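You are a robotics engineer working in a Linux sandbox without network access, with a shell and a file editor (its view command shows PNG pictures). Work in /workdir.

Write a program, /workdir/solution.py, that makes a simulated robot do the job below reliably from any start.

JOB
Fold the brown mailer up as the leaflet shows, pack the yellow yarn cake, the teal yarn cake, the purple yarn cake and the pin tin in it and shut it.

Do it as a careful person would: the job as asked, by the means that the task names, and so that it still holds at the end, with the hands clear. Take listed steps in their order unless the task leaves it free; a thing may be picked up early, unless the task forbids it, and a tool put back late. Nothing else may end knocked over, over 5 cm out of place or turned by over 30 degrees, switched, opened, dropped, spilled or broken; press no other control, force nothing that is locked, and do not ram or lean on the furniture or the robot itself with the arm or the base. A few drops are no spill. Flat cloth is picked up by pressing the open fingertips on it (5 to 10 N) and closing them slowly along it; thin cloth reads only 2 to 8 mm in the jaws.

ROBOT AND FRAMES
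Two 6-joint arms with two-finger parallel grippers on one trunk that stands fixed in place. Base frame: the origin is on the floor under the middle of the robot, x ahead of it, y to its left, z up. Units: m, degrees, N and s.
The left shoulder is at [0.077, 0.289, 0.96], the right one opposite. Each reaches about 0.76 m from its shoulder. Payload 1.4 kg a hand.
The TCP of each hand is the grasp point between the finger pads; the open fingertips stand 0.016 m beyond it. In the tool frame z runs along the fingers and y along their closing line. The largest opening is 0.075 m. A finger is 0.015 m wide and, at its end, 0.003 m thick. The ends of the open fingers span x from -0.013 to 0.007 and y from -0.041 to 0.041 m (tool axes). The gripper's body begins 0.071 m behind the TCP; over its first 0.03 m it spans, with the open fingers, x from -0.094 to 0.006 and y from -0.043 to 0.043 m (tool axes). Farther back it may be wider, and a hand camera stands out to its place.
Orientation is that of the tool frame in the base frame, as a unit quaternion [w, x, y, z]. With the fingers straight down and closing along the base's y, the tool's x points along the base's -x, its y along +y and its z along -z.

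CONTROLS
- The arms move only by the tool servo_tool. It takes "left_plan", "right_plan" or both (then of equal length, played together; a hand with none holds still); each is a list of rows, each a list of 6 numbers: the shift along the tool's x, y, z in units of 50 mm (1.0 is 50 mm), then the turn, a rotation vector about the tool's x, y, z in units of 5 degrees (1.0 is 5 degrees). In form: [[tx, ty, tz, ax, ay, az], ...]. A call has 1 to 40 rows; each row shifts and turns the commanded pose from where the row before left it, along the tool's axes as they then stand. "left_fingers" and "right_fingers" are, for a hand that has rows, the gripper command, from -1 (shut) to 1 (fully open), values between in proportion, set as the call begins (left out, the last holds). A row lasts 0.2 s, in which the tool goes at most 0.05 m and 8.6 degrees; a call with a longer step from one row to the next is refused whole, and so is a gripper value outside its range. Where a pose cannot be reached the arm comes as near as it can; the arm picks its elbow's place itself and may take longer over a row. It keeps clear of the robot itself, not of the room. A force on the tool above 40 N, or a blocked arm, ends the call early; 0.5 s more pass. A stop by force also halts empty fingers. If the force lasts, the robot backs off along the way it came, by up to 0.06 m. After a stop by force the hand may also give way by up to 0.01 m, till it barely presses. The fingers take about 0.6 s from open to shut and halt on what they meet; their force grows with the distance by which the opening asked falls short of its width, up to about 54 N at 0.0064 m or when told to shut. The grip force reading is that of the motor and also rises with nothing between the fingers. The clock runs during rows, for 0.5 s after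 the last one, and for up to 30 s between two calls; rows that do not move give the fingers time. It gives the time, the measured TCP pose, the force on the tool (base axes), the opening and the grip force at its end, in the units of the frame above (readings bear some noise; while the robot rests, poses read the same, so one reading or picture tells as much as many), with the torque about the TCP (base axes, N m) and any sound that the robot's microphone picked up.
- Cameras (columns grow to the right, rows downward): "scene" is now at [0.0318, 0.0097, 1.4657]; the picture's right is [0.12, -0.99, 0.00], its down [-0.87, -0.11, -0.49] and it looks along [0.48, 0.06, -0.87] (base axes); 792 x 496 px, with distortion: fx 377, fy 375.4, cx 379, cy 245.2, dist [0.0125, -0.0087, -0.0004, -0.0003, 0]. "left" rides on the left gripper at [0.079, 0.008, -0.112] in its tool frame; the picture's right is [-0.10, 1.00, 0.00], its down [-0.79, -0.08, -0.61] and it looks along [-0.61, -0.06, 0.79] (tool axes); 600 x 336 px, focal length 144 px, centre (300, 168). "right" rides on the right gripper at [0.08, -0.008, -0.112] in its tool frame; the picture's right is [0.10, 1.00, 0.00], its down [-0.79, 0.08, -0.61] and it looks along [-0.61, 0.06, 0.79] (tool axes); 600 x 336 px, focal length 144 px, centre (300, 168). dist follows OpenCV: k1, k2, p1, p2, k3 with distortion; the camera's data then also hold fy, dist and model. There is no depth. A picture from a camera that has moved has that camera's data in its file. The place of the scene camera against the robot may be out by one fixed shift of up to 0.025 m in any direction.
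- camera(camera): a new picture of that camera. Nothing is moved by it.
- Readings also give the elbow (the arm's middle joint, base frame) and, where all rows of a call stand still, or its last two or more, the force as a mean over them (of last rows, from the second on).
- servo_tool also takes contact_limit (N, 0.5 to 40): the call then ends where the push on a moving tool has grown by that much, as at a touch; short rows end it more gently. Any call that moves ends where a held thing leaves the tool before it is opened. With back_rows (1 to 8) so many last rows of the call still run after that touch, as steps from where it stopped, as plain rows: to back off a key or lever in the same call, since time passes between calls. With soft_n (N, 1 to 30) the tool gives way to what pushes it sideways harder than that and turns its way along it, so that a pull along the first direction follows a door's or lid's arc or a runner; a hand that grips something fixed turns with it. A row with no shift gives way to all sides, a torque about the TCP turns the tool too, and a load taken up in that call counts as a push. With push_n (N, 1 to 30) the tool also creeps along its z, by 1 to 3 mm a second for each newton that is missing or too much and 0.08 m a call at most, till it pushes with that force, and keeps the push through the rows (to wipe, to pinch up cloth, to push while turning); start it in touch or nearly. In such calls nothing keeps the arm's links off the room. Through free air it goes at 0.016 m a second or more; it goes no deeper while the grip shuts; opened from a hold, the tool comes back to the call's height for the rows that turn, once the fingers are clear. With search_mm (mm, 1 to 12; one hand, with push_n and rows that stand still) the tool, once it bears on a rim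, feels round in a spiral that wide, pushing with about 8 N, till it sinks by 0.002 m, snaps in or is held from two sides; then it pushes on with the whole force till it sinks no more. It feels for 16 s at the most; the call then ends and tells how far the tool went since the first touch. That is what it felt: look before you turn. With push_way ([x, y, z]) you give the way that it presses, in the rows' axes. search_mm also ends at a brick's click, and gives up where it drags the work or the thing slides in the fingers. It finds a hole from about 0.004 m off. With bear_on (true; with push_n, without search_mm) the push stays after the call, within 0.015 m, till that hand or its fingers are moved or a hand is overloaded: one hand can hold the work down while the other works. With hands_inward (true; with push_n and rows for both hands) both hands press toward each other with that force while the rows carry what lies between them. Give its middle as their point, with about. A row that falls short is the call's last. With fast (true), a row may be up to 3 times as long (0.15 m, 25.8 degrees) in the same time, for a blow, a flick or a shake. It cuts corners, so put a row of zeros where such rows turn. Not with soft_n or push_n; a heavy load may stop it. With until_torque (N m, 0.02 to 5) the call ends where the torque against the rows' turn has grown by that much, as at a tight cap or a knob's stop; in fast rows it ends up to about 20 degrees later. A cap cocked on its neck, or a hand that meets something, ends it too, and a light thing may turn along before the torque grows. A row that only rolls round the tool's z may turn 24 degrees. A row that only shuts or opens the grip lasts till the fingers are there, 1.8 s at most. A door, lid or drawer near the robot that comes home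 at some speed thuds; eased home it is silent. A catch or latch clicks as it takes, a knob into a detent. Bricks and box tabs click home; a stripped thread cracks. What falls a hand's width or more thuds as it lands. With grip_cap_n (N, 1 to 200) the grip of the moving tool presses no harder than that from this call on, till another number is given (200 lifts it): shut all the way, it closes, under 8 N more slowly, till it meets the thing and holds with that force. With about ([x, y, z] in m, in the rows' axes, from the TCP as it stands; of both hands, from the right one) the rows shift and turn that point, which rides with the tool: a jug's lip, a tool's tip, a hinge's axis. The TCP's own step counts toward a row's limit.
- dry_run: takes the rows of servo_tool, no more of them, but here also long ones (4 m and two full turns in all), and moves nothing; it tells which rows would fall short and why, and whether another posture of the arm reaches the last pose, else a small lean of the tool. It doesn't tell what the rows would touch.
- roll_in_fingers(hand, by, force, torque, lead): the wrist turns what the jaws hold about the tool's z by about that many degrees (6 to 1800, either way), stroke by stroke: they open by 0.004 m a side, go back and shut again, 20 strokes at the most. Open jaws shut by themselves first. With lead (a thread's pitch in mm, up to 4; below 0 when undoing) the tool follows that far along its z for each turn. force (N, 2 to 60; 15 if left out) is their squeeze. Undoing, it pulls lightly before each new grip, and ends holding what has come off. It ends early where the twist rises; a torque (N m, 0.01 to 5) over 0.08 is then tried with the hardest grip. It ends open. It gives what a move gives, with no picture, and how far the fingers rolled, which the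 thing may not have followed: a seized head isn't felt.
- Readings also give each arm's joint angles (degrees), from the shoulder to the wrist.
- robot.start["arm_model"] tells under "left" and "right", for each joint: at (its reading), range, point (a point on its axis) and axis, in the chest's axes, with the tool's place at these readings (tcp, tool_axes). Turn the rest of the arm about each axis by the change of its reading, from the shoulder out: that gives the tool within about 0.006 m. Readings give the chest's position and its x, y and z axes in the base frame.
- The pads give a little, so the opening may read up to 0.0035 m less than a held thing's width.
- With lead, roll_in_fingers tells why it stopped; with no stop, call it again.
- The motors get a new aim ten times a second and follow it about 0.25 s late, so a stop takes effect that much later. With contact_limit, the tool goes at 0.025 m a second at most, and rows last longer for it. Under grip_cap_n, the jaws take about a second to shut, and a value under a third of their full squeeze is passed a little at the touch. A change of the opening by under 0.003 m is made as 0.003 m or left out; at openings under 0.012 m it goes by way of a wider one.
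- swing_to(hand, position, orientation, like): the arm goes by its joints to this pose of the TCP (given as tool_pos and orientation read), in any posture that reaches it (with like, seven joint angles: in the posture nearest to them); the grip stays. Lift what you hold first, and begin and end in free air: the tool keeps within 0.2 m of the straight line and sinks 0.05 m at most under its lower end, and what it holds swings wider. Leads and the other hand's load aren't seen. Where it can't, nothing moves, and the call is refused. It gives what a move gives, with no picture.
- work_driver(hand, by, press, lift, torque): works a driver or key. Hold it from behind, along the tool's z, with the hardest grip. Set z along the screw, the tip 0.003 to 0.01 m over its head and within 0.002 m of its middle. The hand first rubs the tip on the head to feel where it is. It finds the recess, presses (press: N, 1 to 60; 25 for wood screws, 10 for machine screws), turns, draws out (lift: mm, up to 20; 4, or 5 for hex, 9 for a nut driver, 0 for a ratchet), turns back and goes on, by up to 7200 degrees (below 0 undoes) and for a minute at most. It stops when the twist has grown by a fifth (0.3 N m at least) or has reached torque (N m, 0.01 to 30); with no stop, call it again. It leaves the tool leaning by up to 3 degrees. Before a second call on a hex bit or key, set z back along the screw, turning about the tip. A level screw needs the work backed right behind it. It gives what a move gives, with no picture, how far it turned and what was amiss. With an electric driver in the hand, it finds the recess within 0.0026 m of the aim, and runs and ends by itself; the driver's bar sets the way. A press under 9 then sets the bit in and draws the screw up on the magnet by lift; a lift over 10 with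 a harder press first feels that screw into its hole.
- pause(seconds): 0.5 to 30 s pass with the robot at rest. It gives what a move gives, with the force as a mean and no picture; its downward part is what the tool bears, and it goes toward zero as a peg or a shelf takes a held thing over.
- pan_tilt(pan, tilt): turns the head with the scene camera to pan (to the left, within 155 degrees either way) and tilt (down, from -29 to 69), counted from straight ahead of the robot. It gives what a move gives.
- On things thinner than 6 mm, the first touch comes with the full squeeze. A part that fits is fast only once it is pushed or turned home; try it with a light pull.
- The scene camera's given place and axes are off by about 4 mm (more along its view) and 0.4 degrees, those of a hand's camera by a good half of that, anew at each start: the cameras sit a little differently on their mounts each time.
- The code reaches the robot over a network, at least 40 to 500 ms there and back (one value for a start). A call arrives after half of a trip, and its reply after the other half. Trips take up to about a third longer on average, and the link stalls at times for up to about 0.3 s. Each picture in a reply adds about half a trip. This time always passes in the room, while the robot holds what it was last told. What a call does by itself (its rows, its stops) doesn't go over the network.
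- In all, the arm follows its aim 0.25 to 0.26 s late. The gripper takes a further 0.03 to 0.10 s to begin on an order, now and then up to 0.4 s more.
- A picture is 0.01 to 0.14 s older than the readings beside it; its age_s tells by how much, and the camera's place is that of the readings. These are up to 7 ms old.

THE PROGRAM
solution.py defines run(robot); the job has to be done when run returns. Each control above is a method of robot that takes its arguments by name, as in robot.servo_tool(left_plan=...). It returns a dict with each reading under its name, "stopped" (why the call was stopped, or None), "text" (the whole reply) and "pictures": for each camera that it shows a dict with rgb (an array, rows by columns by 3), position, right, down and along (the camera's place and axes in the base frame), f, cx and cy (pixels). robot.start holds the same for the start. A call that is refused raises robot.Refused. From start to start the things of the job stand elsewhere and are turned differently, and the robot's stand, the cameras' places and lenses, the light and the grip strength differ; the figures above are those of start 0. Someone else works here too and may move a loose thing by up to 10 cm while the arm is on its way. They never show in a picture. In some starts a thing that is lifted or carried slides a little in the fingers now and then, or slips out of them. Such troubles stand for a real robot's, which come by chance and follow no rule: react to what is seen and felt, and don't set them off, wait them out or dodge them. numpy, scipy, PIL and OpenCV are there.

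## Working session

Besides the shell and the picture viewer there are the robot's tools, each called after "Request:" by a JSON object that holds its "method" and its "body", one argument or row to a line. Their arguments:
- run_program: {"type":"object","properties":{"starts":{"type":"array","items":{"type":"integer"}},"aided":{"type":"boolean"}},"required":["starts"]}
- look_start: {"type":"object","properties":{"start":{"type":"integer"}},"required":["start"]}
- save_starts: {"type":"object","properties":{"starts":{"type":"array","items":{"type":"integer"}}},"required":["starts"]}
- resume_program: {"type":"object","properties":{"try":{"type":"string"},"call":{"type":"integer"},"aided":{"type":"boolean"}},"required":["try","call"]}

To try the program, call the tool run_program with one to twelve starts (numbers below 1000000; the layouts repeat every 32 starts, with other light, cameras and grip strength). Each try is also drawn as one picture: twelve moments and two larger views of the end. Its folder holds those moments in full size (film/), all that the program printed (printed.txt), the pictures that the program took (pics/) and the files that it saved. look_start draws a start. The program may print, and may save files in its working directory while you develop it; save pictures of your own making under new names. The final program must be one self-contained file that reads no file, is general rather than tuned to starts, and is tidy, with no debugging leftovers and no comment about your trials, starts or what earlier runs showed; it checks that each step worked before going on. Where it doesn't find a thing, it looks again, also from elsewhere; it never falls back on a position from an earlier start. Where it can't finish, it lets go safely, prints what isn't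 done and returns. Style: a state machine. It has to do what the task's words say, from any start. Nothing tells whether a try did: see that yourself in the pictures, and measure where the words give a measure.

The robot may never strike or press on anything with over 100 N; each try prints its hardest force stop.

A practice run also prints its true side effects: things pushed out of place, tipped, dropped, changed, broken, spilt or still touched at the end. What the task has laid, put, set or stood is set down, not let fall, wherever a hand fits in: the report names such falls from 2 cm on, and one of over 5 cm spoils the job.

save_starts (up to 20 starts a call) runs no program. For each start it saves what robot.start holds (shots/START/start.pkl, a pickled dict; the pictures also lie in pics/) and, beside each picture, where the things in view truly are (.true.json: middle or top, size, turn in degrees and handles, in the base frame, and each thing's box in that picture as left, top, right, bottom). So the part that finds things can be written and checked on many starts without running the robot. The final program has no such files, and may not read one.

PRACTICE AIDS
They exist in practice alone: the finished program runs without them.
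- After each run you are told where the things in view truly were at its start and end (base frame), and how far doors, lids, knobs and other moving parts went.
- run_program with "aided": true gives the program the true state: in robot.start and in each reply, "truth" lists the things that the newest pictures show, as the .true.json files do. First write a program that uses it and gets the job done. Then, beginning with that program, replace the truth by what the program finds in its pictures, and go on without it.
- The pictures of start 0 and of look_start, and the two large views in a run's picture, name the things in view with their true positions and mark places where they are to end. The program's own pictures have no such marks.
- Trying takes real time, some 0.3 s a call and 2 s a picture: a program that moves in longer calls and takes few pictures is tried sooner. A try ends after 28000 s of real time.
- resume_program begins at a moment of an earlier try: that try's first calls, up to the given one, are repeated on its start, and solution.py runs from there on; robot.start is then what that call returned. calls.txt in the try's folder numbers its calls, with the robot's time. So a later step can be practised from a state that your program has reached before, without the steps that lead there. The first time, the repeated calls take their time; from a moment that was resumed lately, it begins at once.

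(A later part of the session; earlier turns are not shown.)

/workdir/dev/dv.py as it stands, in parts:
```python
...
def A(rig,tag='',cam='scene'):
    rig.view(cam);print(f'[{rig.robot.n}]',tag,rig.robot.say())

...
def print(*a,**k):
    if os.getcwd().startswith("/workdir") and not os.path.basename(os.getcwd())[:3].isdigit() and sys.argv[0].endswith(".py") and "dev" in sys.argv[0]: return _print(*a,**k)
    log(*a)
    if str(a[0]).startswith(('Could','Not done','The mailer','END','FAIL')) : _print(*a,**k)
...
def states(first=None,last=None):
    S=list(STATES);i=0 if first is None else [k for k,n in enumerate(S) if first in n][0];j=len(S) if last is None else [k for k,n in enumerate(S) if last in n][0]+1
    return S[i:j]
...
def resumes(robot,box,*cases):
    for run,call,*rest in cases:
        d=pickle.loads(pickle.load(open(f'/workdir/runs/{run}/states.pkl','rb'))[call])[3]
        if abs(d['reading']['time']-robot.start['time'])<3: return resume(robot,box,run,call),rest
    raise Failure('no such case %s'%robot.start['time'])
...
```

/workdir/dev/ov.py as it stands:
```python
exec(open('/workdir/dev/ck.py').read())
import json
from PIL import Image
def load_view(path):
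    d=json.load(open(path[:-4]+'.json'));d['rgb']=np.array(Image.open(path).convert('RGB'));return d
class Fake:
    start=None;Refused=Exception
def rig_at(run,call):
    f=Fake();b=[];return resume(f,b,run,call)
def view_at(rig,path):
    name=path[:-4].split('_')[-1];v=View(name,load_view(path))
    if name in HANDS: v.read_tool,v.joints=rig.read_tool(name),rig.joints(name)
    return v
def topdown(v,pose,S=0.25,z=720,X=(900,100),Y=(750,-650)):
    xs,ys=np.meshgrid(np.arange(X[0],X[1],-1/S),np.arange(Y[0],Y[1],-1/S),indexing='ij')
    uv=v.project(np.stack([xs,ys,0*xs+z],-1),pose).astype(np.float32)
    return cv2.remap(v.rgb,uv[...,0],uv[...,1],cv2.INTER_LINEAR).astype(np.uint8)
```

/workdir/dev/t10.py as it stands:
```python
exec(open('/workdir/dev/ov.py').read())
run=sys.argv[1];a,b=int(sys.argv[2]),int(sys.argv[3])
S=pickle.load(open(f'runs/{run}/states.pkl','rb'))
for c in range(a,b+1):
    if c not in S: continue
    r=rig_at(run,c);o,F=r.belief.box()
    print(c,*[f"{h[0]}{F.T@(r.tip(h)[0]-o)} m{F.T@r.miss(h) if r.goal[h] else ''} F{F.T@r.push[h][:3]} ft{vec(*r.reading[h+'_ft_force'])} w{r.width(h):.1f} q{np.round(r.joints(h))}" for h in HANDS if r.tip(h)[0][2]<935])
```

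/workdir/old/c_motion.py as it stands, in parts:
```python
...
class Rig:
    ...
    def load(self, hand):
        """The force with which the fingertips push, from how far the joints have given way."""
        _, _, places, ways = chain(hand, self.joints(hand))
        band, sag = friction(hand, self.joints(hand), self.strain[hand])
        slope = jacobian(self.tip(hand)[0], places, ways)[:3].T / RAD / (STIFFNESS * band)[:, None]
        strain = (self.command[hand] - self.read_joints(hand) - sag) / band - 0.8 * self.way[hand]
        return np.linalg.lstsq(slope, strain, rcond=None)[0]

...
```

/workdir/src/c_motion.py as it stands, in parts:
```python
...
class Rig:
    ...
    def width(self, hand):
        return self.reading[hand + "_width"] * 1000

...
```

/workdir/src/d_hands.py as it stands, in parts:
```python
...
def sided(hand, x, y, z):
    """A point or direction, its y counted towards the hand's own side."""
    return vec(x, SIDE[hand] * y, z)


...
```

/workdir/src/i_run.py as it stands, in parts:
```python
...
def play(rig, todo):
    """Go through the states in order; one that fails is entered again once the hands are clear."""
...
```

```bash
cd /workdir && cat log.txt; rm log.txt; cat > solution.py <<'E'
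exec(open('/workdir/dev/dv.py').read())
@dev
def run(robot,box):
    rig,r=resumes(robot,box,('112_start111',116),('112_start100',119),('103_start65',106))
    play(rig,states("lid's edge","raise the front"))
    A(rig,'end')
E
```

```text
[-0.  -0.7 -0.7]
out q[ 37  28 152 -39  62 -49]  tip/front:8 gap44
17 [-78.8 -33.4  15.2] q[ 35  29 150 -37  61 -51]  fing/front:4 tip/front:5 gap36
25 [-76.4 -33.4  22.2] q[ 35  27 149 -34  61 -51]  fing/front:1 tip/front:1 gap36
40 [-69.4 -33.4  33.9] q[ 34  24 148 -30  61 -52]  tip/front:1 fing/front:1 gap37
60 [-55.7 -33.4  46.1] q[ 32  22 145 -24  60 -53]  tip/front:0 fing/front:1 gap40
80 [-39.5 -33.4  52.6] q[ 31  22 141 -20  59 -55]  tip/front:0 fing/front:1 gap41
100 [-25.1 -33.4  53.1] q[ 29  24 138 -17  58 -56]  tip/front:0 fing/front:5 gap41
120 [-11.4 -33.4  48.7] q[ 28  26 134 -16  57 -57]  tip/front:0 fing/front:8 gap40
140 [ -0.  -33.4  39.8] q[ 27  30 132 -16  57 -58]  tip/front:0 fing/front:10 gap33
out q[ 40  27 156 -44  64 -47]  tip/front:8 gap44
17 [-78.8 -33.4  15.2] q[ 38  28 154 -41  63 -48]  fing/front:4 tip/front:5 gap36
25 [-76.4 -33.4  22.2] q[ 37  25 153 -38  63 -49]  fing/front:1 tip/front:1 gap36
40 [-69.4 -33.4  33.9] q[ 36  22 152 -33  62 -49]  tip/front:1 fing/front:1 gap37
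60 [-55.7 -33.4  46.1] q[ 35  20 149 -27  61 -51]  tip/front:0 fing/front:1 gap40
80 [-39.5 -33.4  52.6] q[ 33  20 145 -23  60 -53]  tip/front:0 fing/front:1 gap41
100 [-25.1 -33.4  53.1] q[ 31  21 142 -20  59 -54]  tip/front:0 fing/front:5 gap41
120 [-11.4 -33.4  48.7] q[ 30  24 139 -19  58 -55]  tip/front:0 fing/front:8 gap40
140 [ -0.  -33.4  39.8] q[ 29  27 137 -20  57 -56]  tip/front:0 fing/front:10 gap33
```

Request:
{"method": "resume_program", "body": {
  "try": "112_start111",
  "call": 116,
  "aided": true
}}

```text
start 111: the program ran to its end; ended at 980 s after 289 calls; force stops 0; side effects: none; picture: runs/120_start111/film.png
truly, at the start (base frame, m): brown mailer middle [0.414, -0.038, 0.721], turned -77.0 degrees; yellow yarn cake middle [0.305, -0.268, 0.734], turned 55.0 degrees; brown mailer inside top [0.418, -0.037, 0.723], turned -77.0 degrees; teal yarn cake middle [0.646, -0.208, 0.734], turned 55.0 degrees; purple yarn cake middle [0.406, 0.213, 0.734], turned -110.0 degrees; pin tin middle [0.367, 0.306, 0.73], turned 99.0 degrees; brown mailer right front ear middle [0.364, -0.172, 0.721], turned to -0.0 degrees (shut 90.0, open 0.0); brown mailer right wall top middle [0.45, -0.189, 0.721], turned to 0.0 degrees (shut 90.0, open 0.0); brown mailer right inner wall middle [0.456, -0.217, 0.721], turned to 0.0 degrees (shut 90.0, open 0.0); brown mailer right outer wall middle [0.443, -0.16, 0.721], turned to -0.0 degrees (shut 90.0, open 0.0); brown mailer right back ear middle [0.518, -0.135, 0.721], turned to 0.0 degrees (shut 90.0, open 0.0); brown mailer front wall middle [0.336, -0.057, 0.721], turned to 0.0 degrees (shut 90.0, open 0.0); brown mailer left inner wall middle [0.372, 0.141, 0.721], turned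 to 0.0 degrees (shut 90.0, open 0.0); brown mailer left wall top middle [0.379, 0.113, 0.721], turned to 0.0 degrees (shut 90.0, open 0.0); brown mailer left front ear middle [0.31, 0.059, 0.721], turned to -0.0 degrees (shut 90.0, open 0.0); brown mailer back wall middle [0.493, -0.02, 0.721], turned to -0.0 degrees (shut 90.0, open 0.0)
truly, at the end (base frame, m): brown mailer middle [0.397, -0.022, 0.721], turned -85.0 degrees; yellow yarn cake middle [0.528, -0.362, 0.734], turned 39.0 degrees; brown mailer inside top [0.401, -0.022, 0.723], turned -85.0 degrees; teal yarn cake middle [0.597, -0.367, 0.734], turned 55.0 degrees; purple yarn cake middle [0.42, 0.348, 0.734], turned -79.0 degrees; pin tin middle [0.341, 0.348, 0.73], turned 160.0 degrees; brown mailer right inner wall middle [0.414, -0.204, 0.731], turned to 20.4 degrees (shut 90.0, open 0.0); brown mailer right front ear middle [0.351, -0.145, 0.746], turned to -0.5 degrees (shut 90.0, open 0.0); brown mailer left inner wall middle [0.38, 0.158, 0.735], turned to 30.1 degrees (shut 90.0, open 0.0); brown mailer right wall top middle [0.411, -0.176, 0.722], turned to 0.0 degrees (shut 90.0, open 0.0); brown mailer left wall top middle [0.382, 0.132, 0.722], turned to 0.1 degrees (shut 90.0, open 0.0); brown mailer right outer wall middle [0.408, -0.146, 0.722], turned to 0.0 degrees (shut 90.0, open 0.0); brown mailer right lid wing middle [0.484, -0.12, 0.826], turned to 16.8 degrees (shut 90.0, open 0.0); brown mailer left front ear middle [0.329, 0.091, 0.746], turned to -0.5 degrees (shut 90.0, open 0.0); brown mailer left lid wing middle [0.469, 0.092, 0.824], turned to 0.0 degrees (shut 90.0, open 0.0); brown mailer left outer wall middle [0.385, 0.103, 0.722], turned to 0.0 degrees (shut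 90.0, open 0.0)
truly, parts that move: brown mailer right front ear turns from 90 (shut) to 0 (open) degrees: -0 at the start, -13.6 to -0 on the way, -0.5 at the end; brown mailer right wall top turns from 90 (shut) to 0 (open) degrees: 0 at the start, 0 to 2.3 on the way, 0 at the end; brown mailer right inner wall turns from 90 (shut) to 0 (open) degrees: 0 at the start, 0 to 44.5 on the way, 20.4 at the end; brown mailer right outer wall turns from 90 (shut) to 0 (open) degrees: -0 at the start, -0.1 to 1.6 on the way, 0 at the end; brown mailer right back ear turns from 90 (shut) to 0 (open) degrees: 0 at the start, -6.3 to 0.1 on the way, -0.9 at the end; brown mailer front wall turns from 90 (shut) to 0 (open) degrees: 0 at the start, 0 to 141.2 on the way, 83.8 at the end; brown mailer left inner wall turns from 90 (shut) to 0 (open) degrees: 0 at the start, -0.1 to 59.6 on the way, 30.1 at the end; brown mailer left wall top turns from 90 (shut) to 0 (open) degrees: 0 at the start, -0.7 to 0.4 on the way, 0.1 at the end
Could not lift the lid's edge: the right wing stands at -1 degrees only
Could not lift the left edge: the left inner stands at 9 degrees only
Could not raise the front wall: the front stands at 43 degrees only
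Could not raise the front wall: the mailer does not get to its work place
The mailer is folded, packed and shut.
END call 405
```

```bash
cd /workdir && cat runs/120_start111/log.txt | cut -c1-200
```

```text
  [117] box[395. -24.   2.] e[-3.1  2.   0.3]
[117] t233 >> lift the lid's edge
   pry held False [0.0]
  [130] box[396. -23.   3.] e[-3.2  2.2  0.3]
Could not lift the lid's edge: the right wing stands at -1 degrees only
  [131] box[396. -23.   3.] e[-3.   2.2  0.3] Rfe:0/3
[131] t267 >> lift the lid's edge
   pry held True [40.9]
  [144] box[397. -24.   3.] e[-2.5  1.6 -0.1] Rw:?/15
  [145] box[397. -24.   3.] e[-2.5  1.6 -0.1]
[145] t299 >> lift the right edge
   pry held True [49.7]
  [157] box[398. -24.   3.] e[-3.5  1.7 -0.2] Ri:20/19
  [158] box[398. -24.   3.] e[-3.5  1.7 -0.2]
[158] t330 >> lift the left edge
   pry held False [0.0]
  [171] box[398. -26.   3.] e[-3.3  2.1 -0.2] Li:14/9
Could not lift the left edge: the left inner stands at 9 degrees only
  [172] box[398. -26.   3.] e[-3.2  2.  -0.2]
[172] t362 >> lift the left edge
   pry held True [46.2]
  [184] box[398. -27.   3.] e[-3.   2.5  0.1] Lr:0/4 Li:30/22 Lfe:0/3
  [185] box[398. -27.   3.] e[-3.   2.5  0.1] Li:30/25
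[185] t392 >> lift the front edge
  [197] box[403. -27.   5.] e[-3.6  2.4  0.3] front:?/24
  [198] box[403. -27.   5.] e[-3.5  2.4  0.3]
  [198] slide [399.5 -24.6   5.3] [390. -20.   0.]
  [207] box[395. -21.   1.] e[-2.9  1.7 -0.2]
[207] t457 >> raise the back wall
  [223] box[395. -21.   1.] e[-3.8  2.  -0.3] Rw:17/18 back:?/77 lid:?/3
  [224] box[395. -21.   1.] e[-3.9  2.  -0.4]
[224] t520 >> raise the front wall
  [237] box[418. -19.  15.] e[-2.7  2.1  0.4] Lfe:0/0 front:?/43 back:?/73
Could not raise the front wall: the front stands at 43 degrees only
  [238] box[418. -19.  15.] e[-2.7  2.1  0.4]
  [238] slide [415.3 -16.9  15.4] [390. -20.   0.]
  [247] box[405. -20.  12.] e[-3.5  1.5  0. ]
  [247] slide [401.5 -18.5  12. ] [390. -20.   0.]
  [256] box[404. -21.  11.] e[-3.8  2.6  0.1]
  [256] slide [400.2 -18.4  11.1] [390. -20.   0.]
  [265] box[403. -21.  11.] e[-3.8  2.3 -0.6]
  [265] slide [399.2 -18.7  10.4] [390. -20.   0.]
  [274] box[402. -21.  10.] e[-3.8  1.8 -0.2]
  [274] slide [398.2 -19.2   9.8] [390. -20.   0.]
  [283] box[401. -21.  10.] e[-3.5  1.7 -0.7]
  [283] slide [397.5 -19.3   9.3] [390. -20.   0.]
  [292] box[400. -21.   8.] e[-3.8  2.1 -0. ]
  [292] slide [396.2 -18.9   8. ] [390. -20.   0.]
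  [301] box[399. -21.   8.] e[-3.1  2.  -0.2]
  [301] slide [395.9 -19.    7.8] [390. -20.   0.]
  [310] box[398. -21.   7.] e[-2.9  1.6 -0. ]
  [310] slide [395.1 -19.4   7. ] [390. -20.   0.]
  [319] box[398. -21.   7.] e[-3.3  1.4 -0.3]
  [319] slide [394.7 -19.6   6.7] [390. -20.   0.]
  [328] box[397. -22.   6.] e[-2.9  2.2  0.2]
  [328] slide [394.1 -19.8   6.2] [390. -20.   0.]
  [337] box[397. -22.   6.] e[-3.   2.3  0.1]
  [337] slide [394.  -19.7   6.1] [390. -20.   0.]
  [346] box[397. -22.   6.] e[-3.1  2.2 -0.1]
  [346] slide [393.9 -19.8   5.9] [390. -20.   0.]
  [355] box[397. -22.   6.] e[-3.1  2.2 -0.2]
  [355] slide [393.9 -19.8   5.8] [390. -20.   0.]
  [364] box[397. -22.   6.] e[-3.3  2.1 -0.3]
  [364] slide [393.7 -19.9   5.7] [390. -20.   0.]
  [373] box[397. -22.   6.] e[-3.7  2.1 -0.6]
  [373] slide [393.3 -19.9   5.4] [390. -20.   0.]
Could not raise the front wall: the mailer does not get to its work place
  [382] box[396. -22.   5.] e[-2.9  2.1  0.2]
  [382] slide [393.1 -19.9   5.2] [390. -20.   0.]
  [391] box[396. -22.   5.] e[-3.1  2.  -0.1]
[391] t931 >> raise the front wall
  [404] box[397. -22.   5.] e[-3.8  1.5  0.7] Lo:0/3 Lw:0/-3 Rfe:-0/-2 front:?/66
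The mailer is folded, packed and shut.
[405] end box[397. -22.   5.] Li:30 Ri:20 Rw:17
END call 405
```

```bash
cd /workdir && python3 dev/t10.py 120_start111 224 256 | cut -c1-230; ls runs/120_start111/film
```

```text
224
225 r[-89.7 -31.9  67.2] m[-1.3 -1.6 -2.6] F[0. 0. 0.] ft[-1.  -3.1  1.3] w50.4 q[ 38.  11. 152. -26.  64. -48.]
226 l[10.6 23.2 31.6] m[-0.6  1.8  1. ] F[0. 0. 0.] ft[-4.   2.2  1.8] w0.0 q[ 31.  38. 114.  -4.  52. -49.] r[-89.5 -31.3  67.7] m[-1.5 -2.1 -3. ] F[0. 0. 0.] ft[-2.6 -2.2  1.4] w50.4 q[ 38.  11. 152. -26.  64. -48.]
227 l[11.4 22.   9.3] m[-1.4  3.  -0.7] F[0. 0. 0.] ft[-1.6 -0.2  2.6] w0.0 q[ 31.  42. 114.  -8.  52. -49.] r[-89.3 -31.1  67.8] m[-1.7 -2.3 -3.1] F[0. 0. 0.] ft[-1.  -1.5  2.2] w50.4 q[ 38.  11. 152. -26.  64. -48.]
228 l[ 5.7 24.6  2.7] m[4.3 0.4 4.9] F[  0.   0. -18.] ft[ 1.2 -2.9 13.2] w0.0 q[ 31.  43. 114.  -7.  52. -49.] r[-89.3 -30.8  67.9] m[-1.7 -2.6 -3.2] F[0. 0. 0.] ft[-1.5 -1.8  1.7] w50.4 q[ 38.  11. 152. -26.  64. -48.]
229 l[ 5.7 24.6  2.7] m[4.3 0.4 4.9] F[  0.   0. -18.] ft[ 0.6 -3.7 14.8] w0.0 q[ 31.  43. 114.  -7.  52. -49.] r[-91.6 -32.4  16.1] m[ 0.6 -1.  -1.5] F[0. 0. 0.] ft[0.9 0.6 2.8] w50.4 q[ 38.  26. 154. -43.  64. -47.]
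230 l[ 7.6 26.7  2.8] m[ 2.4 -1.7  4.8] F[  0.   0. -18.] ft[ 1.  -3.3 13.6] w0.0 q[ 31.  43. 114.  -7.  52. -49.] r[-27.2 -37.1  26.8] m[27.2  3.7 13. ] F[ 2.9 -0.  -3.4] ft[-7.3  0.1  3.2] w50.8 q[ 29.  29. 134. -16.  56. -56.]
232 l[14.6 30.9  2.6] m[-4.6 -5.9  5. ] F[  0.   0. -18.] ft[ 1.7 -1.3 15.4] w0.0 q[ 31.  42. 114.  -8.  54. -49.] r[  7.  -70.2  15.6] m[-7.  36.8 24.2] F[  9.3  -0.  -11.1] ft[-7.6 -1.1  2.3] w50.8 q[ 27.  30. 134. -18.  66. -59
233 l[14.5 31.1  2.6] m[-4.5 -6.1  5. ] F[  0.   0. -18.] ft[ 0.6 -1.1 17.2] w0.0 q[ 31.  42. 114.  -7.  54. -49.] r[-50.9 -34.1  50.5] m[ 0.   0.7 -1.8] F[0. 0. 0.] ft[ 2.7  1.2 -2. ] w50.4 q[ 33.  20. 145. -25.  61. -52.]
234 l[14.5 31.1  2.6] m[-4.5 -6.1  5. ] F[  0.   0. -18.] ft[ 1.  -1.1 14.7] w0.0 q[ 31.  42. 114.  -7.  54. -49.] r[-55.  -58.7 118.9] m[-2.4 -1.7 -6. ] F[0. 0. 0.] ft[-1.7  1.1 -1.9] w50.4 q[ 29.   1. 144.  -5.  58. -56.]
235 l[12.5 49.3 74. ] m[-2.5  2.5 -1.8] F[0. 0. 0.] ft[ 2.6 -2.1 -1.3] w0.0 q[ 28.  30. 115.   5.  50. -53.] r[-58.  -60.  117.3] m[ 0.6 -0.3 -4.4] F[0. 0. 0.] ft[-1.4  1.5 -2.8] w50.4 q[ 28.   1. 144.  -4.  58. -56.]
236
237
238
239 l[-5.4 63.4 54.7] m[0.4 2.6 1.8] F[0. 0. 0.] ft[-3.1  2.7  0.9] w0.0 q[ 33.  29. 117.   4.  68. -37.] r[ -6.7 -66.   55. ] m[1.7 0.  1.5] F[0. 0. 0.] ft[-4.9 -1.3  0.3] w0.0 q[ 23.  39.  96.  37.  59. -81.]
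240 l[-10.1  70.4   4.2] m[ 5.1 -4.4  2.4] F[ 0.  0. -8.] ft[-0.1 -1.2  9. ] w0.0 q[ 33.  37. 119.  -4.  68. -37.] r[-12.  -65.8   3.6] m[ 7.  -0.2  2.9] F[ 0.  0. -8.] ft[ 1.3 -0.4  7.8] w0.0 q[ 24.  46.  99.  29.  59. -81.]
241 l[-18.8  73.7   4.4] m[ 7.2 -4.2  2.1] F[-2.   1.1 -8. ] ft[ 4.7 -1.2  4.8] w0.0 q[ 33.  36. 121.  -5.  68. -36.] r[-26.9 -63.6   4.4] m[ 5.9 -0.3  2.2] F[-2.3  0.3 -8. ] ft[4.4 0.8 4. ] w0.0 q[ 24.  43. 104.  25.  59. -79.]
242 l[-20.3  74.4   4.3] m[ 6.6 -4.5  2.2] F[-2.   0.9 -8. ] ft[4.  0.4 7.5] w0.0 q[ 33.  35. 122.  -5.  68. -36.] r[-30.8 -63.1   4.3] m[-0.9  1.1  2.2] F[-2.3  0.4 -8. ] ft[5.9 0.9 5. ] w0.0 q[ 24.  42. 107.  23.  59. -79.]
243 l[-20.7  74.3   4.3] m[ 5.4 -4.4  2.2] F[-1.8  0.6 -8. ] ft[3.7 0.5 8. ] w0.0 q[ 34.  35. 122.  -5.  68. -36.] r[-40.2 -61.7   4.3] m[-2.   1.9  2.2] F[-2.7  0.5 -8. ] ft[5.1 0.5 3.8] w0.0 q[ 25.  40. 110.  21.  59. -79.]
244 l[-22.   74.    4.4] m[ 5.5 -4.9  2.1] F[-1.6  0.2 -8. ] ft[4.5 0.1 6.9] w0.0 q[ 34.  35. 122.  -6.  68. -36.] r[-52.2 -59.9   4.1] m[-0.2  2.4  2.4] F[-3.2  0.7 -8. ] ft[ 6.  -0.8  5.4] w0.0 q[ 26.  38. 113.  19.  59. -78.]
245 l[-17.2  70.7  78.1] m[-4.8  3.3 -3.7] F[0. 0. 0.] ft[-1.3  0.3 -2.2] w0.0 q[ 34.  23. 119.   8.  68. -36.] r[-47.3 -60.2  79.9] m[-4.9  0.2 -5.8] F[0. 0. 0.] ft[ 0.7  0.3 -1.6] w0.0 q[ 25.  28. 110.  32.  59. -78.]
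246
247
248 l[-4.3 64.  56.2] m[-0.7  2.   0.3] F[0. 0. 0.] ft[-2.1  1.9  1.1] w0.0 q[ 33.  28. 119.   5.  67. -40.] r[ -5.5 -67.4  57.3] m[ 0.5  1.4 -0.7] F[0. 0. 0.] ft[-4.1 -0.6 -0.5] w0.0 q[ 24.  35. 104.  31.  59. -76.]
249 l[-10.3  69.5   4.2] m[ 5.3 -3.5  2.3] F[ 0.  0. -8.] ft[1.2 0.6 9. ] w0.0 q[ 33.  36. 121.  -4.  66. -40.] r[-11.7 -68.1   3.7] m[6.7 2.1 2.9] F[ 0.  0. -8.] ft[1.8 0.1 7.6] w0.0 q[ 24.  42. 106.  23.  59. -76.]
250 l[-10.3  70.3   4.1] m[ 6.6 -2.9  2.5] F[ 0.4  0.5 -8. ] ft[-2.6 -2.2  8.6] w0.0 q[ 33.  36. 121.  -4.  66. -40.] r[-20.3 -66.7   4.5] m[3.8 1.7 2.1] F[-2.3  0.2 -8. ] ft[6.  0.4 4.1] w0.0 q[ 25.  41. 109.  21.  59. -75.]
251 l[-10.1  70.7   3.9] m[ 7.2 -3.5  2.7] F[ 0.7  0.3 -8. ] ft[-5.9  1.  11.2] w0.0 q[ 33.  36. 121.  -3.  66. -40.] r[-21.3 -66.5   4. ] m[-1.5  2.5  2.5] F[-2.4  0.3 -8. ] ft[5.6 0.1 5.4] w0.0 q[ 25.  40. 111.  18.  59. -75.]
252 l[-9.8 70.7  4. ] m[ 7.9 -4.   2.5] F[ 0.9  0.1 -8. ] ft[-6.2 -0.6 10.7] w0.0 q[ 33.  36. 120.  -3.  66. -40.] r[-27.7 -65.1   4.3] m[-1.4  2.1  2.2] F[-2.8  0.3 -8. ] ft[6.8 0.2 3.2] w0.0 q[ 25.  38. 113.  17.  60. -74.]
253 l[-9.8 70.7  3.9] m[ 8.9 -4.6  2.6] F[ 1.1 -0.2 -8. ] ft[-6.5  0.4 11.4] w0.0 q[ 33.  36. 120.  -3.  66. -40.] r[-37.1 -64.3   4.4] m[1.9 2.6 2.2] F[-3.2  0.4 -8. ] ft[6.2 1.  4.2] w0.0 q[ 26.  38. 115.  17.  59. -74.]
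254 l[-7.1 66.2 76.9] m[-2.8  4.5 -3. ] F[0. 0. 0.] ft[-0.1 -0.3 -3.3] w0.0 q[ 33.  25. 117.  11.  66. -40.] r[-33.9 -64.6  78.7] m[-3.2  0.2 -4.3] F[0. 0. 0.] ft[-0.9  0.2 -0.9] w0.0 q[ 25.  27. 112.  30.  60. -74.]
255
256
00_234s.png
01_263s.png
02_300s.png
03_354s.png
04_392s.png
05_484s.png
06_552s.png
07_656s.png
08_742s.png
09_826s.png
10_978s.png
11_980s.png
```

View /workdir/runs/120_start111/film.png

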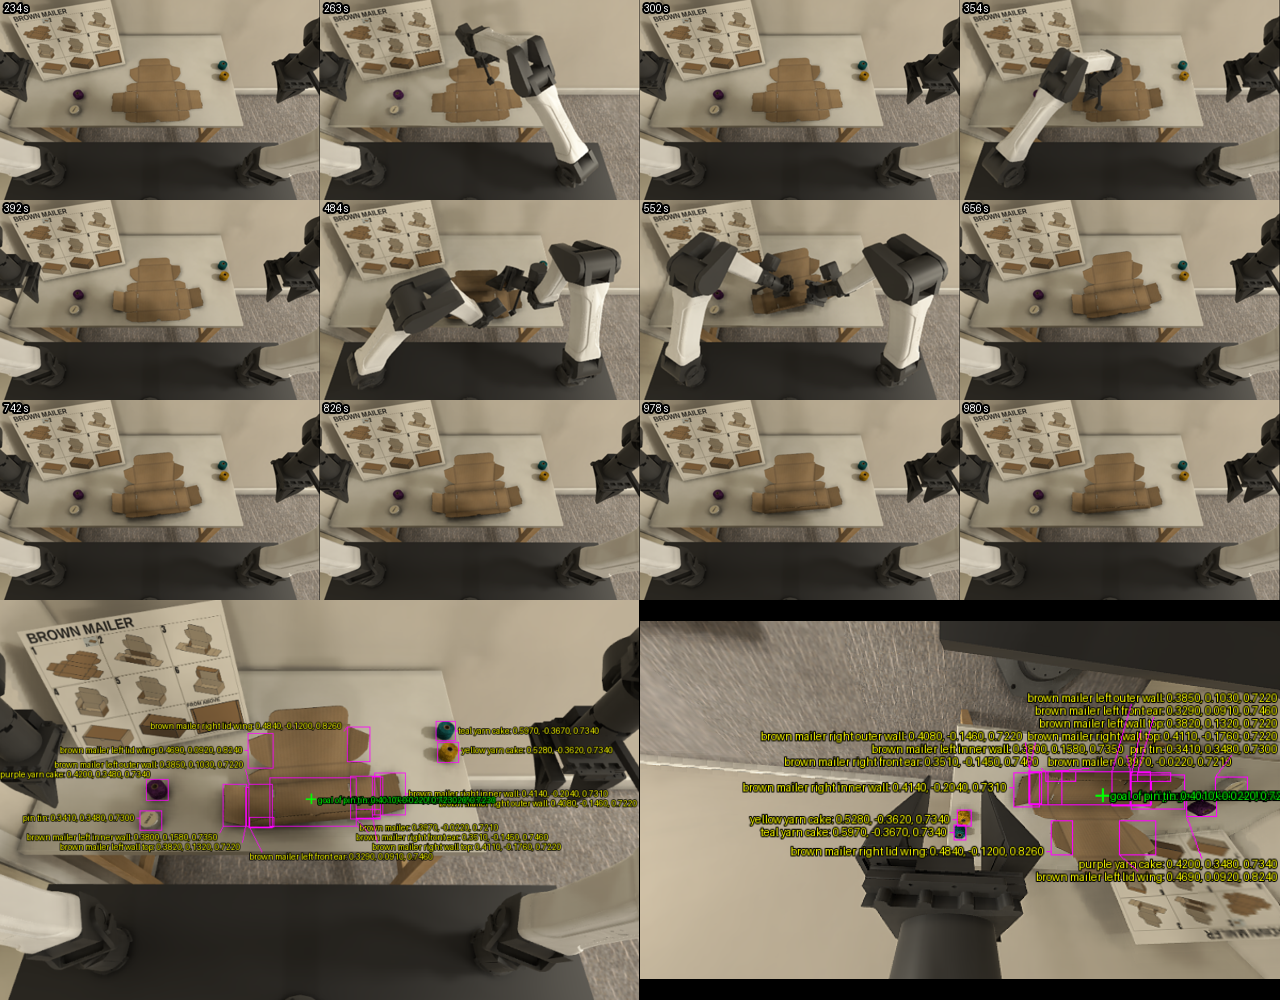

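```bash
cd /workdir && python3 dev/t10.py 120_start111 118 184 | grep -v "^[0-9]*$" | grep -- "-19\. \|-7\.\]" | cut -c1-150; echo; python3 dev/t10.py 119_start111 118 130 | grep -- "-19\. \|-7\.\]" | cut -c1-150;  for r in 112_start109 112_start96 112_start100 112_start111; do echo $r; a=$(grep ">> lift the lid" runs/$r/log.txt | head -1 | sed 's/\[\([0-9]*\)\].*/\1/'); b=$(grep ">> raise the back" runs/$r/log.txt | head -1 | sed 's/\[\([0-9]*\)\].*/\1/'); python3 dev/t10.py $r $a $b | grep -- "-19\. " | cut -c1-120; done
```

```text
123 r[ 162.3 -110.6    2. ] m[ 5.7 -0.2  2.9] F[ 0.  0. -7.] ft[1.7 0.8 9.5] w57.0 q[21. 53. 87. 10. 98. 18.]
124 r[ 159.7 -107.8   -0.2] m[8.3 0.1 5.3] F[ -0.    3.8 -19. ] ft[-0.4 -5.  14.7] w44.1 q[21. 53. 87. 10. 97. 18.]
125 r[ 159.9 -107.7    0.7] m[8.1 0.  5.2] F[ -0.    3.8 -19. ] ft[-1.9 -3.8 14.7] w44.1 q[ 22.  54.  85.  12. 100.  18.]
126 r[152.  -87.6   0.5] m[ 16.  -14.7  17.6] F[ -0.    3.8 -19. ] ft[-1.7 -2.  13.5] w0.0 q[ 34.  68.  60.  36. 129.  17.]
137 r[ 163.2 -110.9    1.8] m[4.8 0.2 3.1] F[ 0.  0. -7.] ft[ 2.7  0.  10.4] w56.3 q[21. 54. 85. 10. 97. 18.]
138 r[ 159.9 -107.6   -0.1] m[ 8.1 -0.1  5.2] F[ -0.    3.8 -19. ] ft[ 0.3 -4.8 14.2] w44.4 q[21. 54. 85. 10. 97. 18.]
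139 r[ 159.9 -107.8    0.6] m[8.1 0.2 5.3] F[ -0.    3.8 -19. ] ft[-2.8 -4.4 12. ] w44.4 q[22. 54. 83. 13. 99. 18.]
140 r[ 162.4 -101.7   11.8] m[ 5.6 -0.7  6.4] F[ -0.    3.8 -19. ] ft[-2.5 -7.1 13.9] w40.9 q[ 33.  68.  58.  36. 131.  16.]
150 r[  -0.5 -185.4   -0.3] m[0.5 0.6 2. ] F[ 0.  0. -7.] ft[2.6 0.2 9.9] w63.0 q[ 14.  44. 103.  30.  89.  11.]
151 r[  -0.7 -182.    -1.6] m[0.7 0.2 3.4] F[ -0.    3.8 -19. ] ft[ 1.8 -5.3 19.5] w53.9 q[ 14.  44. 103.  30.  89.  11.]
152 r[  -0.9 -182.3   -0.5] m[0.9 0.5 3.3] F[ -0.    3.8 -19. ] ft[-1.4 -4.2 12.5] w53.9 q[ 15.  44. 102.  31.  91.  12.]
153 r[  -0.2 -173.2   16.3] m[ 0.2 -1.8  4.6] F[ -0.    3.8 -19. ] ft[-0.8 -5.7 17.2] w49.7 q[ 32.  62.  76.  63. 127.  37.]
164 l[  0.7 184.6   0. ] m[-0.7  0.2  1.6] F[ 0.  0. -7.] ft[ 1.  -0.2 10.4] w63.0 q[ 20.  43. 105.  28.  87.  22.]
165 l[  0.6 182.   -1.5] m[-0.6 -0.2  3.3] F[ -0.   -3.8 -19. ] ft[ 0.7  6.7 20.5] w54.2 q[ 20.  43. 105.  27.  86.  22.]
166 l[  0.6 182.3   0. ] m[-0.6 -0.5  2.8] F[ -0.   -3.8 -19. ] ft[-1.1  5.6 17.3] w54.2 q[ 21.  43. 104.  29.  89.  23.]
167 l[  1.8 156.7   1.5] m[-1.8 18.3 19.4] F[ -0.   -3.8 -19. ] ft[-1.6  0.7 12.5] w0.0 q[ 37.  69.  62.  71. 118.  48.]
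177 l[ -0.7 185.7   0.1] m[ 0.7 -0.9  1.5] F[ 0.  0. -7.] ft[-0.7 -0.8  9.1] w63.3 q[ 20.  43. 105.  28.  87.  22.]
178 l[ -1.3 182.4  -1.1] m[ 1.3 -0.6  2.9] F[ -0.   -3.8 -19. ] ft[ 0.   6.  20.7] w50.8 q[ 20.  43. 105.  28.  86.  22.]
179 l[ -1.4 182.6   0.1] m[ 1.4 -0.8  2.7] F[ -0.   -3.8 -19. ] ft[-1.2  4.2 16. ] w50.4 q[ 21.  44. 103.  30.  89.  23.]
180 l[ -0.8 172.9  16.6] m[0.8 2.  4.3] F[ -0.   -3.8 -19. ] ft[-1.9  6.9 15.6] w46.2 q[ 37.  69.  62.  75. 120.  47.]

123 r[ 162.9 -111.9    2. ] m[5.1 1.2 2.8] F[ 0.  0. -7.] ft[ 2.4 -0.6 10.4] w56.7 q[21. 53. 87. 10. 98. 18.]
124 r[ 160.2 -108.1   -0. ] m[7.8 0.4 5.1] F[  0.    3.8 -19. ] ft[ 0.3 -4.3 15. ] w42.7 q[21. 53. 87. 10. 97. 19.]
125 r[ 160.3 -108.2    0.6] m[7.7 0.6 5.3] F[  0.    3.8 -19. ] ft[-2.4 -4.7 13.8] w42.7 q[22. 54. 85. 12. 99. 18.]
126 r[ 162.5 -101.5   11.9] m[ 5.5 -0.9  6.2] F[  0.    3.8 -19. ] ft[-1.5 -7.5 15.3] w39.5 q[ 33.  67.  60.  36. 131.  17.]
112_start109
207 r[ 159.4 -110.5    0.1] m[8.6 2.7 5. ] F[ -0.    3.8 -19. ] ft[-1.8 -5.5 17.4] w42.1 q[10. 51. 92. 10. 94. 10.]
208 r[ 159.8 -110.1    1.2] m[8.2 2.4 4.7] F[ -0.    3.8 -19. ] ft[-2.2 -4.4 14.9] w42.1 q[11. 51. 91. 12. 97. 10.]
209 r[ 161.3 -102.9   12.1] m[6.7 0.5 6. ] F[ -0.    3.8 -19. ] ft[-3.1 -4.8 17.4] w41.0 q[ 23.  61.  74.  29. 130.   8.
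221 r[  -1.4 -182.5   -1.1] m[1.4 0.7 3. ] F[ -0.    3.8 -19. ] ft[ 0.3 -6.8 22.1] w53.8 q[  1.  43. 107.  32.  88.   2.
222 r[  -1.4 -182.7    0. ] m[1.4 0.9 2.8] F[ -0.    3.8 -19. ] ft[ 0.8 -4.6 15.5] w53.8 q[  2.  42. 106.  33.  91.   3.
223 r[  -1.5 -172.    17.1] m[ 1.5 -2.9  3.8] F[ -0.    3.8 -19. ] ft[-3.  -5.3 16.3] w51.5 q[ 22.  56.  88.  56. 129.  
235 l[ -7.1 184.3   1. ] m[ 7.1 -2.4  3. ] F[  0.   -3.8 -19. ] ft[ 1.   4.7 18.6] w50.7 q[ 33.  40. 110.  14.  96.  31.
236 l[ -7.2 184.8   2.2] m[ 7.2 -3.   2.8] F[  0.   -3.8 -19. ] ft[-2.3  5.9 18.4] w49.1 q[ 34.  41. 108.  17.  99.  31.
237 l[ -7.1 174.2  18.4] m[ 7.1 -0.7  4.1] F[  0.   -3.8 -19. ] ft[-3.2  6.5 16.8] w48.0 q[ 48.  70.  58.  72. 131.  47.
112_start96
172 r[ 162.2 -109.3    1. ] m[5.8 1.5 4.1] F[ -0.    3.8 -19. ] ft[-1.6 -5.3 17.1] w45.0 q[19. 56. 82. 16. 97. 19.]
173 r[ 162.4 -108.9    2. ] m[5.6 1.3 3.9] F[ -0.    3.8 -19. ] ft[-2.8 -4.8 15.3] w45.0 q[ 20.  57.  80.  18. 100.  19.
174 r[ 163.8 -103.    13. ] m[4.2 0.6 5.2] F[ -0.    3.8 -19. ] ft[-2.9 -6.3 17.7] w40.8 q[ 30.  73.  48.  47. 131.  18.
184 r[   0.5 -183.1   -0.2] m[-0.5  1.4  2.1] F[  0.    3.8 -19. ] ft[-1.4 -7.3 22.5] w53.8 q[ 12.  45. 101.  35.  88.  
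185 r[   0.7 -183.1    1.2] m[-0.7  1.3  1.6] F[  0.    3.8 -19. ] ft[-1.4 -5.3 18.6] w53.8 q[ 13.  45. 100.  36.  90.  
186 r[   0.8 -173.8   17.6] m[-0.8 -1.1  3.3] F[  0.    3.8 -19. ] ft[-1.7 -5.7 16.6] w47.3 q[ 30.  65.  69.  72. 126.  
196 l[ -0.5 183.   -2.2] m[ 0.5 -1.2  4. ] F[ -0.   -3.8 -19. ] ft[-1.2  6.6 20.7] w52.8 q[19. 47. 98. 32. 86. 20.]
197 l[ -0.4 183.1  -0.5] m[ 0.4 -1.3  3.3] F[ -0.   -3.8 -19. ] ft[-1.2  5.6 15.2] w52.8 q[20. 47. 97. 33. 88. 21.]
198 l[  0.4 172.9  17.4] m[-0.4  2.1  3.5] F[ -0.   -3.8 -19. ] ft[-1.1  5.1 17. ] w50.4 q[ 36.  71.  58.  75. 123.  45.
112_start100
272 r[ 162.  -108.9    0.8] m[6.  1.2 4.3] F[ -0.    3.8 -19. ] ft[ 0.3 -5.1 15.7] w45.1 q[18. 57. 80. 15. 96. 17.]
273 r[ 162.1 -109.2    1.3] m[5.9 1.5 4.6] F[ -0.    3.8 -19. ] ft[-2.6 -4.9 16.5] w45.1 q[18. 57. 79. 17. 98. 16.]
274 r[ 163.7 -106.4   16.4] m[4.3 4.1 1.7] F[ -0.    3.8 -19. ] ft[-0.9 -3.8 17.5] w30.4 q[ 30.  70.  54.  39. 133.  14.
286 r[   1.8 -182.1   -0.5] m[-1.8  0.3  2.4] F[ -0.    3.8 -19. ] ft[ 0.6 -5.9 20.5] w56.0 q[10. 47. 97. 35. 89.  9.]
287 r[   1.8 -182.3    0.6] m[-1.8  0.5  2.2] F[ -0.    3.8 -19. ] ft[-2.3 -4.7 15.5] w56.0 q[11. 47. 96. 36. 91. 10.]
288 r[   2.  -172.    18.2] m[-2.  -3.   2.7] F[ -0.    3.8 -19. ] ft[-1.9 -5.7 18.7] w52.9 q[ 28.  63.  73.  64. 130.  
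300 l[ -3.4 182.   -0.3] m[ 3.4 -0.2  2.7] F[ -0.   -3.8 -19. ] ft[-0.3  4.8 20.4] w53.9 q[ 25.  41. 107.  22.  90.  27.
301 l[ -3.3 182.7   0.8] m[ 3.3 -0.8  2.5] F[ -0.   -3.8 -19. ] ft[-2.2  5.8 17.7] w51.6 q[ 25.  42. 105.  25.  91.  28.
302 l[ -1.6 174.   17.8] m[1.6 0.6 3.5] F[ -0.   -3.8 -19. ] ft[-1.7  7.8 16.3] w47.6 q[ 40.  69.  60.  74. 123.  49.]
112_start111
173 r[ 159.2 -108.2    0. ] m[8.8 0.5 5.1] F[ -0.    3.8 -19. ] ft[ 1.3 -3.  14.5] w44.4 q[21. 52. 88.  9. 98. 19.]
174 r[ 159.3 -107.9    0.5] m[8.7 0.3 5.4] F[ -0.    3.8 -19. ] ft[-3.  -4.7 14.2] w44.4 q[22. 53. 87. 11. 99. 19.]
175 r[ 161.7 -101.9   11.5] m[ 6.3 -0.5  6.6] F[ -0.    3.8 -19. ] ft[-1.8 -6.4 16. ] w40.9 q[ 33.  67.  60.  37. 131.  
187 r[  -2.7 -182.2   -1.6] m[2.7 0.5 3.4] F[  0.    3.8 -19. ] ft[-0.5 -7.1 20.4] w53.9 q[ 14.  43. 105.  29.  89.  12.
188 r[  -2.5 -182.5   -0.4] m[2.5 0.7 3.1] F[  0.    3.8 -19. ] ft[-0.6 -6.9 13.9] w53.9 q[ 15.  43. 104.  30.  91.  13.
189 r[  -1.9 -173.4   16.1] m[ 1.9 -1.5  4.8] F[  0.    3.8 -19. ] ft[-0.6 -4.5 17.7] w46.9 q[ 33.  61.  77.  63. 126.  
201 l[ -0.2 182.4  -1.3] m[ 0.2 -0.6  3.2] F[  0.   -3.8 -19. ] ft[-0.1  5.4 19.9] w54.9 q[ 20.  43. 105.  28.  86.  21.
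202 l[ -0.2 182.5  -0.3] m[ 0.2 -0.7  3. ] F[  0.   -3.8 -19. ] ft[-1.9  5.7 17.2] w54.9 q[ 21.  43. 104.  30.  88.  22.
203 l[  0.3 172.5  17.2] m[-0.3  2.5  3.7] F[  0.   -3.8 -19. ] ft[-2.1  4.7 16.6] w46.9 q[ 37.  67.  65.  73. 120.  46.
```

```bash
cd /workdir && cat > dev/t13.py <<'E'
exec(open('/workdir/dev/ov.py').read())
import re
for run in sys.argv[1:]:
    S=pickle.load(open(f'runs/{run}/states.pkl','rb'));L=open(f'runs/{run}/log.txt').read().split('\n')
    for i,l in enumerate(L):
        if '>> lift' in l and 'pry' in L[i+1]:
            c0=int(re.match(r'\[(\d+)',l)[1]);out=[];h='left' if 'left edge' in l else 'right'
            for c in range(c0,c0+13):
                if c not in S: continue
                r=rig_at(run,c)
                if r.push[h][2]>-6: continue
                o,F=r.belief.box();p,R=r.tip(h);w=r.width(h);outw=F@(vec(-1,0,0) if 'front' in l else sided(h,0,1,0))
                cl=R[:,1]*np.sign(R[:,1]@outw)
                out.append(f"roll{np.arcsin(cl[2])/RAD:5.1f} pin{(p-cl*w/2-o)[2]:4.1f} out{(p+cl*w/2-o)[2]:4.1f} w{w:4.1f} f{r.reading[h+'_finger_force']:4.1f}")
            print(l[-16:],L[i+1][12],' | '.join(out))
E
python3 dev/t13.py 120_start111 119_start111 112_start111 112_start109 112_start100 112_start96
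```

```text
t the lid's edge F roll -2.6 pin 3.3 out 0.7 w57.0 f 0.1 | roll -3.2 pin 1.1 out-1.4 w44.1 f 5.7 | roll -0.7 pin 1.0 out 0.4 w44.1 f 5.4 | roll 30.1 pin 0.5 out 0.5 w 0.0 f40.9
t the lid's edge T roll -2.8 pin 3.1 out 0.4 w56.3 f 0.0 | roll -3.2 pin 1.2 out-1.3 w44.4 f 6.0 | roll -0.9 pin 1.0 out 0.3 w44.4 f 5.9 | roll 31.5 pin 1.1 out22.5 w40.9 f 5.7
t the right edge T roll -2.3 pin 0.9 out-1.6 w63.0 f 0.2 | roll -2.7 pin-0.3 out-2.9 w53.9 f10.2 | roll -0.3 pin-0.3 out-0.7 w53.9 f10.5 | roll 41.7 pin-0.3 out32.8 w49.7 f 5.2
ft the left edge F roll -2.4 pin 1.3 out-1.3 w63.0 f 0.0 | roll -2.8 pin-0.1 out-2.8 w54.2 f11.0 | roll -0.5 pin 0.2 out-0.2 w54.2 f10.7 | roll 38.3 pin 1.5 out 1.5 w 0.0 f 4.2
ft the left edge T roll -2.3 pin 1.4 out-1.1 w63.3 f 0.1 | roll -2.7 pin 0.1 out-2.3 w50.8 f12.3 | roll -0.0 pin 0.1 out 0.1 w50.4 f11.6 | roll 41.9 pin 1.2 out32.0 w46.2 f 6.2
t the lid's edge T roll -2.5 pin 3.3 out 0.8 w56.7 f 0.0 | roll -3.2 pin 1.1 out-1.2 w42.7 f 8.6 | roll -1.0 pin 1.0 out 0.2 w42.7 f 8.5 | roll 31.4 pin 1.6 out22.2 w39.5 f 8.7
t the right edge F roll -2.4 pin 1.0 out-1.6 w63.3 f 0.1 | roll -2.7 pin-0.3 out-2.9 w54.2 f10.6 | roll -0.6 pin-0.4 out-0.9 w54.2 f10.1 | roll 38.3 pin-0.0 out-0.0 w 0.0 f11.7
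t the right edge T roll -2.3 pin 0.8 out-1.7 w63.0 f 0.0 | roll -2.4 pin-0.5 out-2.5 w48.3 f 5.9 | roll -0.2 pin 0.0 out-0.1 w48.3 f 5.4 | roll 41.7 pin 0.4 out31.4 w46.5 f 5.0
ft the left edge F roll -2.4 pin 1.4 out-1.3 w63.3 f 0.1 | roll -2.7 pin-0.1 out-2.8 w56.0 f 5.1 | roll -0.7 pin 0.2 out-0.5 w56.0 f 5.4 | roll 38.2 pin 1.5 out 1.5 w 0.0 f 3.4
ft the left edge T roll -2.3 pin 1.4 out-1.1 w63.3 f 0.1 | roll -2.7 pin-0.2 out-2.7 w53.6 f 6.2 | roll -0.4 pin 0.2 out-0.2 w53.6 f 6.0 | roll 41.3 pin 3.1 out32.2 w44.1 f12.0
t the front edge F roll -1.5 pin 0.3 out-1.4 w65.8 f 0.0 | roll -2.4 pin-0.9 out-3.1 w53.6 f 7.1 | roll  0.3 pin-0.8 out-0.6 w53.6 f 6.4 | roll 32.2 pin-0.4 out-0.4 w 0.0 f27.5
t the front edge F roll -1.8 pin 0.2 out-1.9 w65.5 f 0.0 | roll -2.5 pin-1.1 out-3.5 w54.9 f 8.5 | roll  0.0 pin-1.0 out-0.9 w54.9 f 8.0 | roll 32.3 pin-0.5 out-0.5 w 0.0 f 0.0
t the front edge T roll -1.7 pin 0.3 out-1.7 w65.5 f 0.1 | roll -2.4 pin-1.1 out-3.5 w54.6 f 8.8 | roll  0.3 pin-1.0 out-0.7 w54.2 f 8.0 | roll 36.6 pin 1.2 out29.2 w46.9 f 6.0
ront edge higher T roll -2.0 pin 0.2 out-2.0 w65.8 f 0.0 | roll -2.3 pin-0.9 out-2.9 w49.7 f10.8 | roll  0.1 pin-0.9 out-0.8 w49.3 f 9.3 | roll 35.1 pin-0.6 out25.8 w45.8 f 7.0
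t the lid's edge T roll -2.8 pin 3.2 out 0.4 w56.7 f 0.1 | roll -3.1 pin 1.2 out-1.2 w44.4 f 7.4 | roll -1.2 pin 0.9 out 0.0 w44.4 f 7.4 | roll 31.6 pin 0.8 out22.2 w40.9 f 5.4
t the right edge T roll -2.3 pin 0.7 out-1.8 w63.7 f 0.1 | roll -2.6 pin-0.4 out-2.8 w53.9 f 7.9 | roll -0.4 pin-0.2 out-0.5 w53.9 f 7.1 | roll 41.7 pin 0.5 out31.7 w46.9 f11.3
ft the left edge T roll -2.4 pin 1.2 out-1.5 w63.7 f 0.1 | roll -2.6 pin-0.1 out-2.6 w54.9 f10.0 | roll -0.5 pin-0.0 out-0.5 w54.9 f 9.9 | roll 41.5 pin 1.7 out32.7 w46.9 f10.1
t the front edge F roll -1.7 pin 0.7 out-1.2 w65.5 f 0.1 | roll -2.5 pin 0.1 out-2.3 w55.0 f 6.6 | roll -0.4 pin 0.2 out-0.3 w55.0 f 6.3 | roll 31.8 pin-0.7 out-0.7 w 0.0 f 0.1
t the front edge F roll -1.8 pin 1.0 out-1.1 w65.5 f 0.0 | roll -2.6 pin-0.1 out-2.5 w54.2 f 5.1 | roll -0.2 pin 0.1 out-0.1 w54.2 f 5.5 | roll 31.6 pin-0.7 out-0.7 w 0.0 f39.4
t the front edge T roll -1.8 pin 0.9 out-1.2 w65.5 f 0.0 | roll -2.1 pin-0.1 out-1.9 w50.3 f 8.5 | roll -0.2 pin-0.2 out-0.3 w50.3 f 9.1 | roll 35.5 pin-0.2 out28.1 w48.8 f 8.0
ront edge higher T roll -1.6 pin 0.8 out-1.0 w65.1 f 0.0 | roll -2.9 pin 0.1 out-2.3 w48.8 f10.5 | roll -0.4 pin 0.1 out-0.2 w48.8 f10.0 | roll 34.9 pin-0.3 out25.1 w44.5 f 5.5
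t the lid's edge T roll -2.5 pin 3.0 out 0.6 w56.6 f 0.0 | roll -2.4 pin 0.9 out-0.8 w42.1 f18.1 | roll  0.1 pin 1.2 out 1.3 w42.1 f10.4 | roll 33.0 pin 1.0 out23.3 w41.0 f 5.3
t the right edge T roll -2.3 pin 1.0 out-1.5 w62.8 f 0.1 | roll -2.7 pin 0.1 out-2.4 w53.8 f11.0 | roll  0.0 pin 0.0 out 0.0 w53.8 f10.4 | roll 42.4 pin-0.2 out34.5 w51.5 f 5.0
ft the left edge T roll -1.9 pin 3.0 out 0.9 w63.2 f 0.1 | roll -2.5 pin 2.1 out-0.1 w50.7 f 5.5 | roll  0.5 pin 2.0 out 2.4 w49.1 f18.8 | roll 42.4 pin 2.2 out34.6 w48.0 f 3.8
t the front edge F roll -2.1 pin 0.7 out-1.7 w65.8 f 0.0 | roll -2.5 pin-0.6 out-3.0 w56.3 f 9.9 | roll  0.2 pin-0.3 out-0.1 w56.2 f 9.8 | roll 32.2 pin-0.0 out-0.0 w 0.0 f45.6
t the front edge F roll -2.1 pin 0.6 out-1.8 w65.9 f 0.1 | roll -2.6 pin-0.4 out-2.9 w55.9 f 6.7 | roll -0.1 pin-0.4 out-0.5 w55.8 f 6.2 | roll 31.7 pin 0.2 out 0.2 w 0.0 f19.5
t the front edge T roll -2.2 pin 0.7 out-1.8 w65.6 f 0.0 | roll -2.5 pin-0.5 out-3.0 w56.3 f 9.2 | roll  0.1 pin-0.3 out-0.2 w56.2 f 8.6 | roll 34.8 pin 3.8 out29.1 w44.4 f 6.5
ront edge higher F roll -2.2 pin 0.6 out-1.9 w65.8 f 0.1 | roll -3.5 pin-0.3 out-2.7 w38.3 f 4.6 | roll -2.1 pin-0.3 out-1.2 w24.7 f 4.0 | roll 27.5 pin 0.4 out 3.0 w 5.6 f 6.7
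t the lid's edge T roll -2.7 pin 3.5 out 0.9 w56.9 f 0.1 | roll -3.0 pin 2.0 out-0.3 w45.1 f 8.0 | roll -1.0 pin 1.7 out 0.9 w45.1 f 7.9 | roll 34.3 pin 7.9 out25.0 w30.4 f17.6
t the right edge T roll -2.3 pin 1.8 out-0.8 w63.5 f 0.2 | roll -2.6 pin 0.8 out-1.8 w56.0 f 6.7 | roll -0.5 pin 0.8 out 0.3 w56.0 f 6.5 | roll 42.3 pin 0.4 out36.0 w52.9 f 3.6
ft the left edge T roll -2.2 pin 2.5 out 0.1 w63.7 f 0.1 | roll -2.6 pin 0.9 out-1.5 w53.9 f 5.0 | roll -0.3 pin 0.9 out 0.7 w51.6 f10.1 | roll 41.9 pin 1.9 out33.7 w47.6 f 6.7
t the front edge T roll -2.0 pin 1.2 out-1.0 w65.0 f 0.1 | roll -2.8 pin 0.3 out-2.4 w54.3 f 7.8 | roll -0.9 pin 0.4 out-0.5 w54.1 f 7.4 | roll 34.6 pin 2.3 out28.7 w46.5 f 6.0
ront edge higher T roll -2.1 pin 1.0 out-1.4 w65.5 f 0.1 | roll -2.7 pin 0.0 out-2.3 w49.1 f11.0 | roll -0.6 pin 0.2 out-0.3 w49.1 f10.4 | roll 34.1 pin 3.3 out27.9 w43.9 f 6.0
t the lid's edge T roll -2.5 pin 4.0 out 1.5 w56.9 f 0.1 | roll -2.6 pin 2.1 out 0.0 w45.0 f10.0 | roll  0.3 pin 1.9 out 2.2 w45.0 f10.0 | roll 32.8 pin 1.9 out24.0 w40.8 f 5.7
t the right edge T roll -2.3 pin 1.7 out-0.8 w62.9 f 0.0 | roll -2.6 pin 1.0 out-1.4 w53.8 f 5.6 | roll  0.0 pin 1.2 out 1.2 w53.8 f 5.4 | roll 42.7 pin 1.6 out33.6 w47.3 f 5.4
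ft the left edge T roll -2.2 pin 0.7 out-1.7 w63.4 f 0.0 | roll -2.6 pin-1.0 out-3.4 w52.8 f 6.7 | roll -0.2 pin-0.4 out-0.6 w52.8 f 6.3 | roll 42.1 pin 0.5 out34.3 w50.4 f 3.6
```

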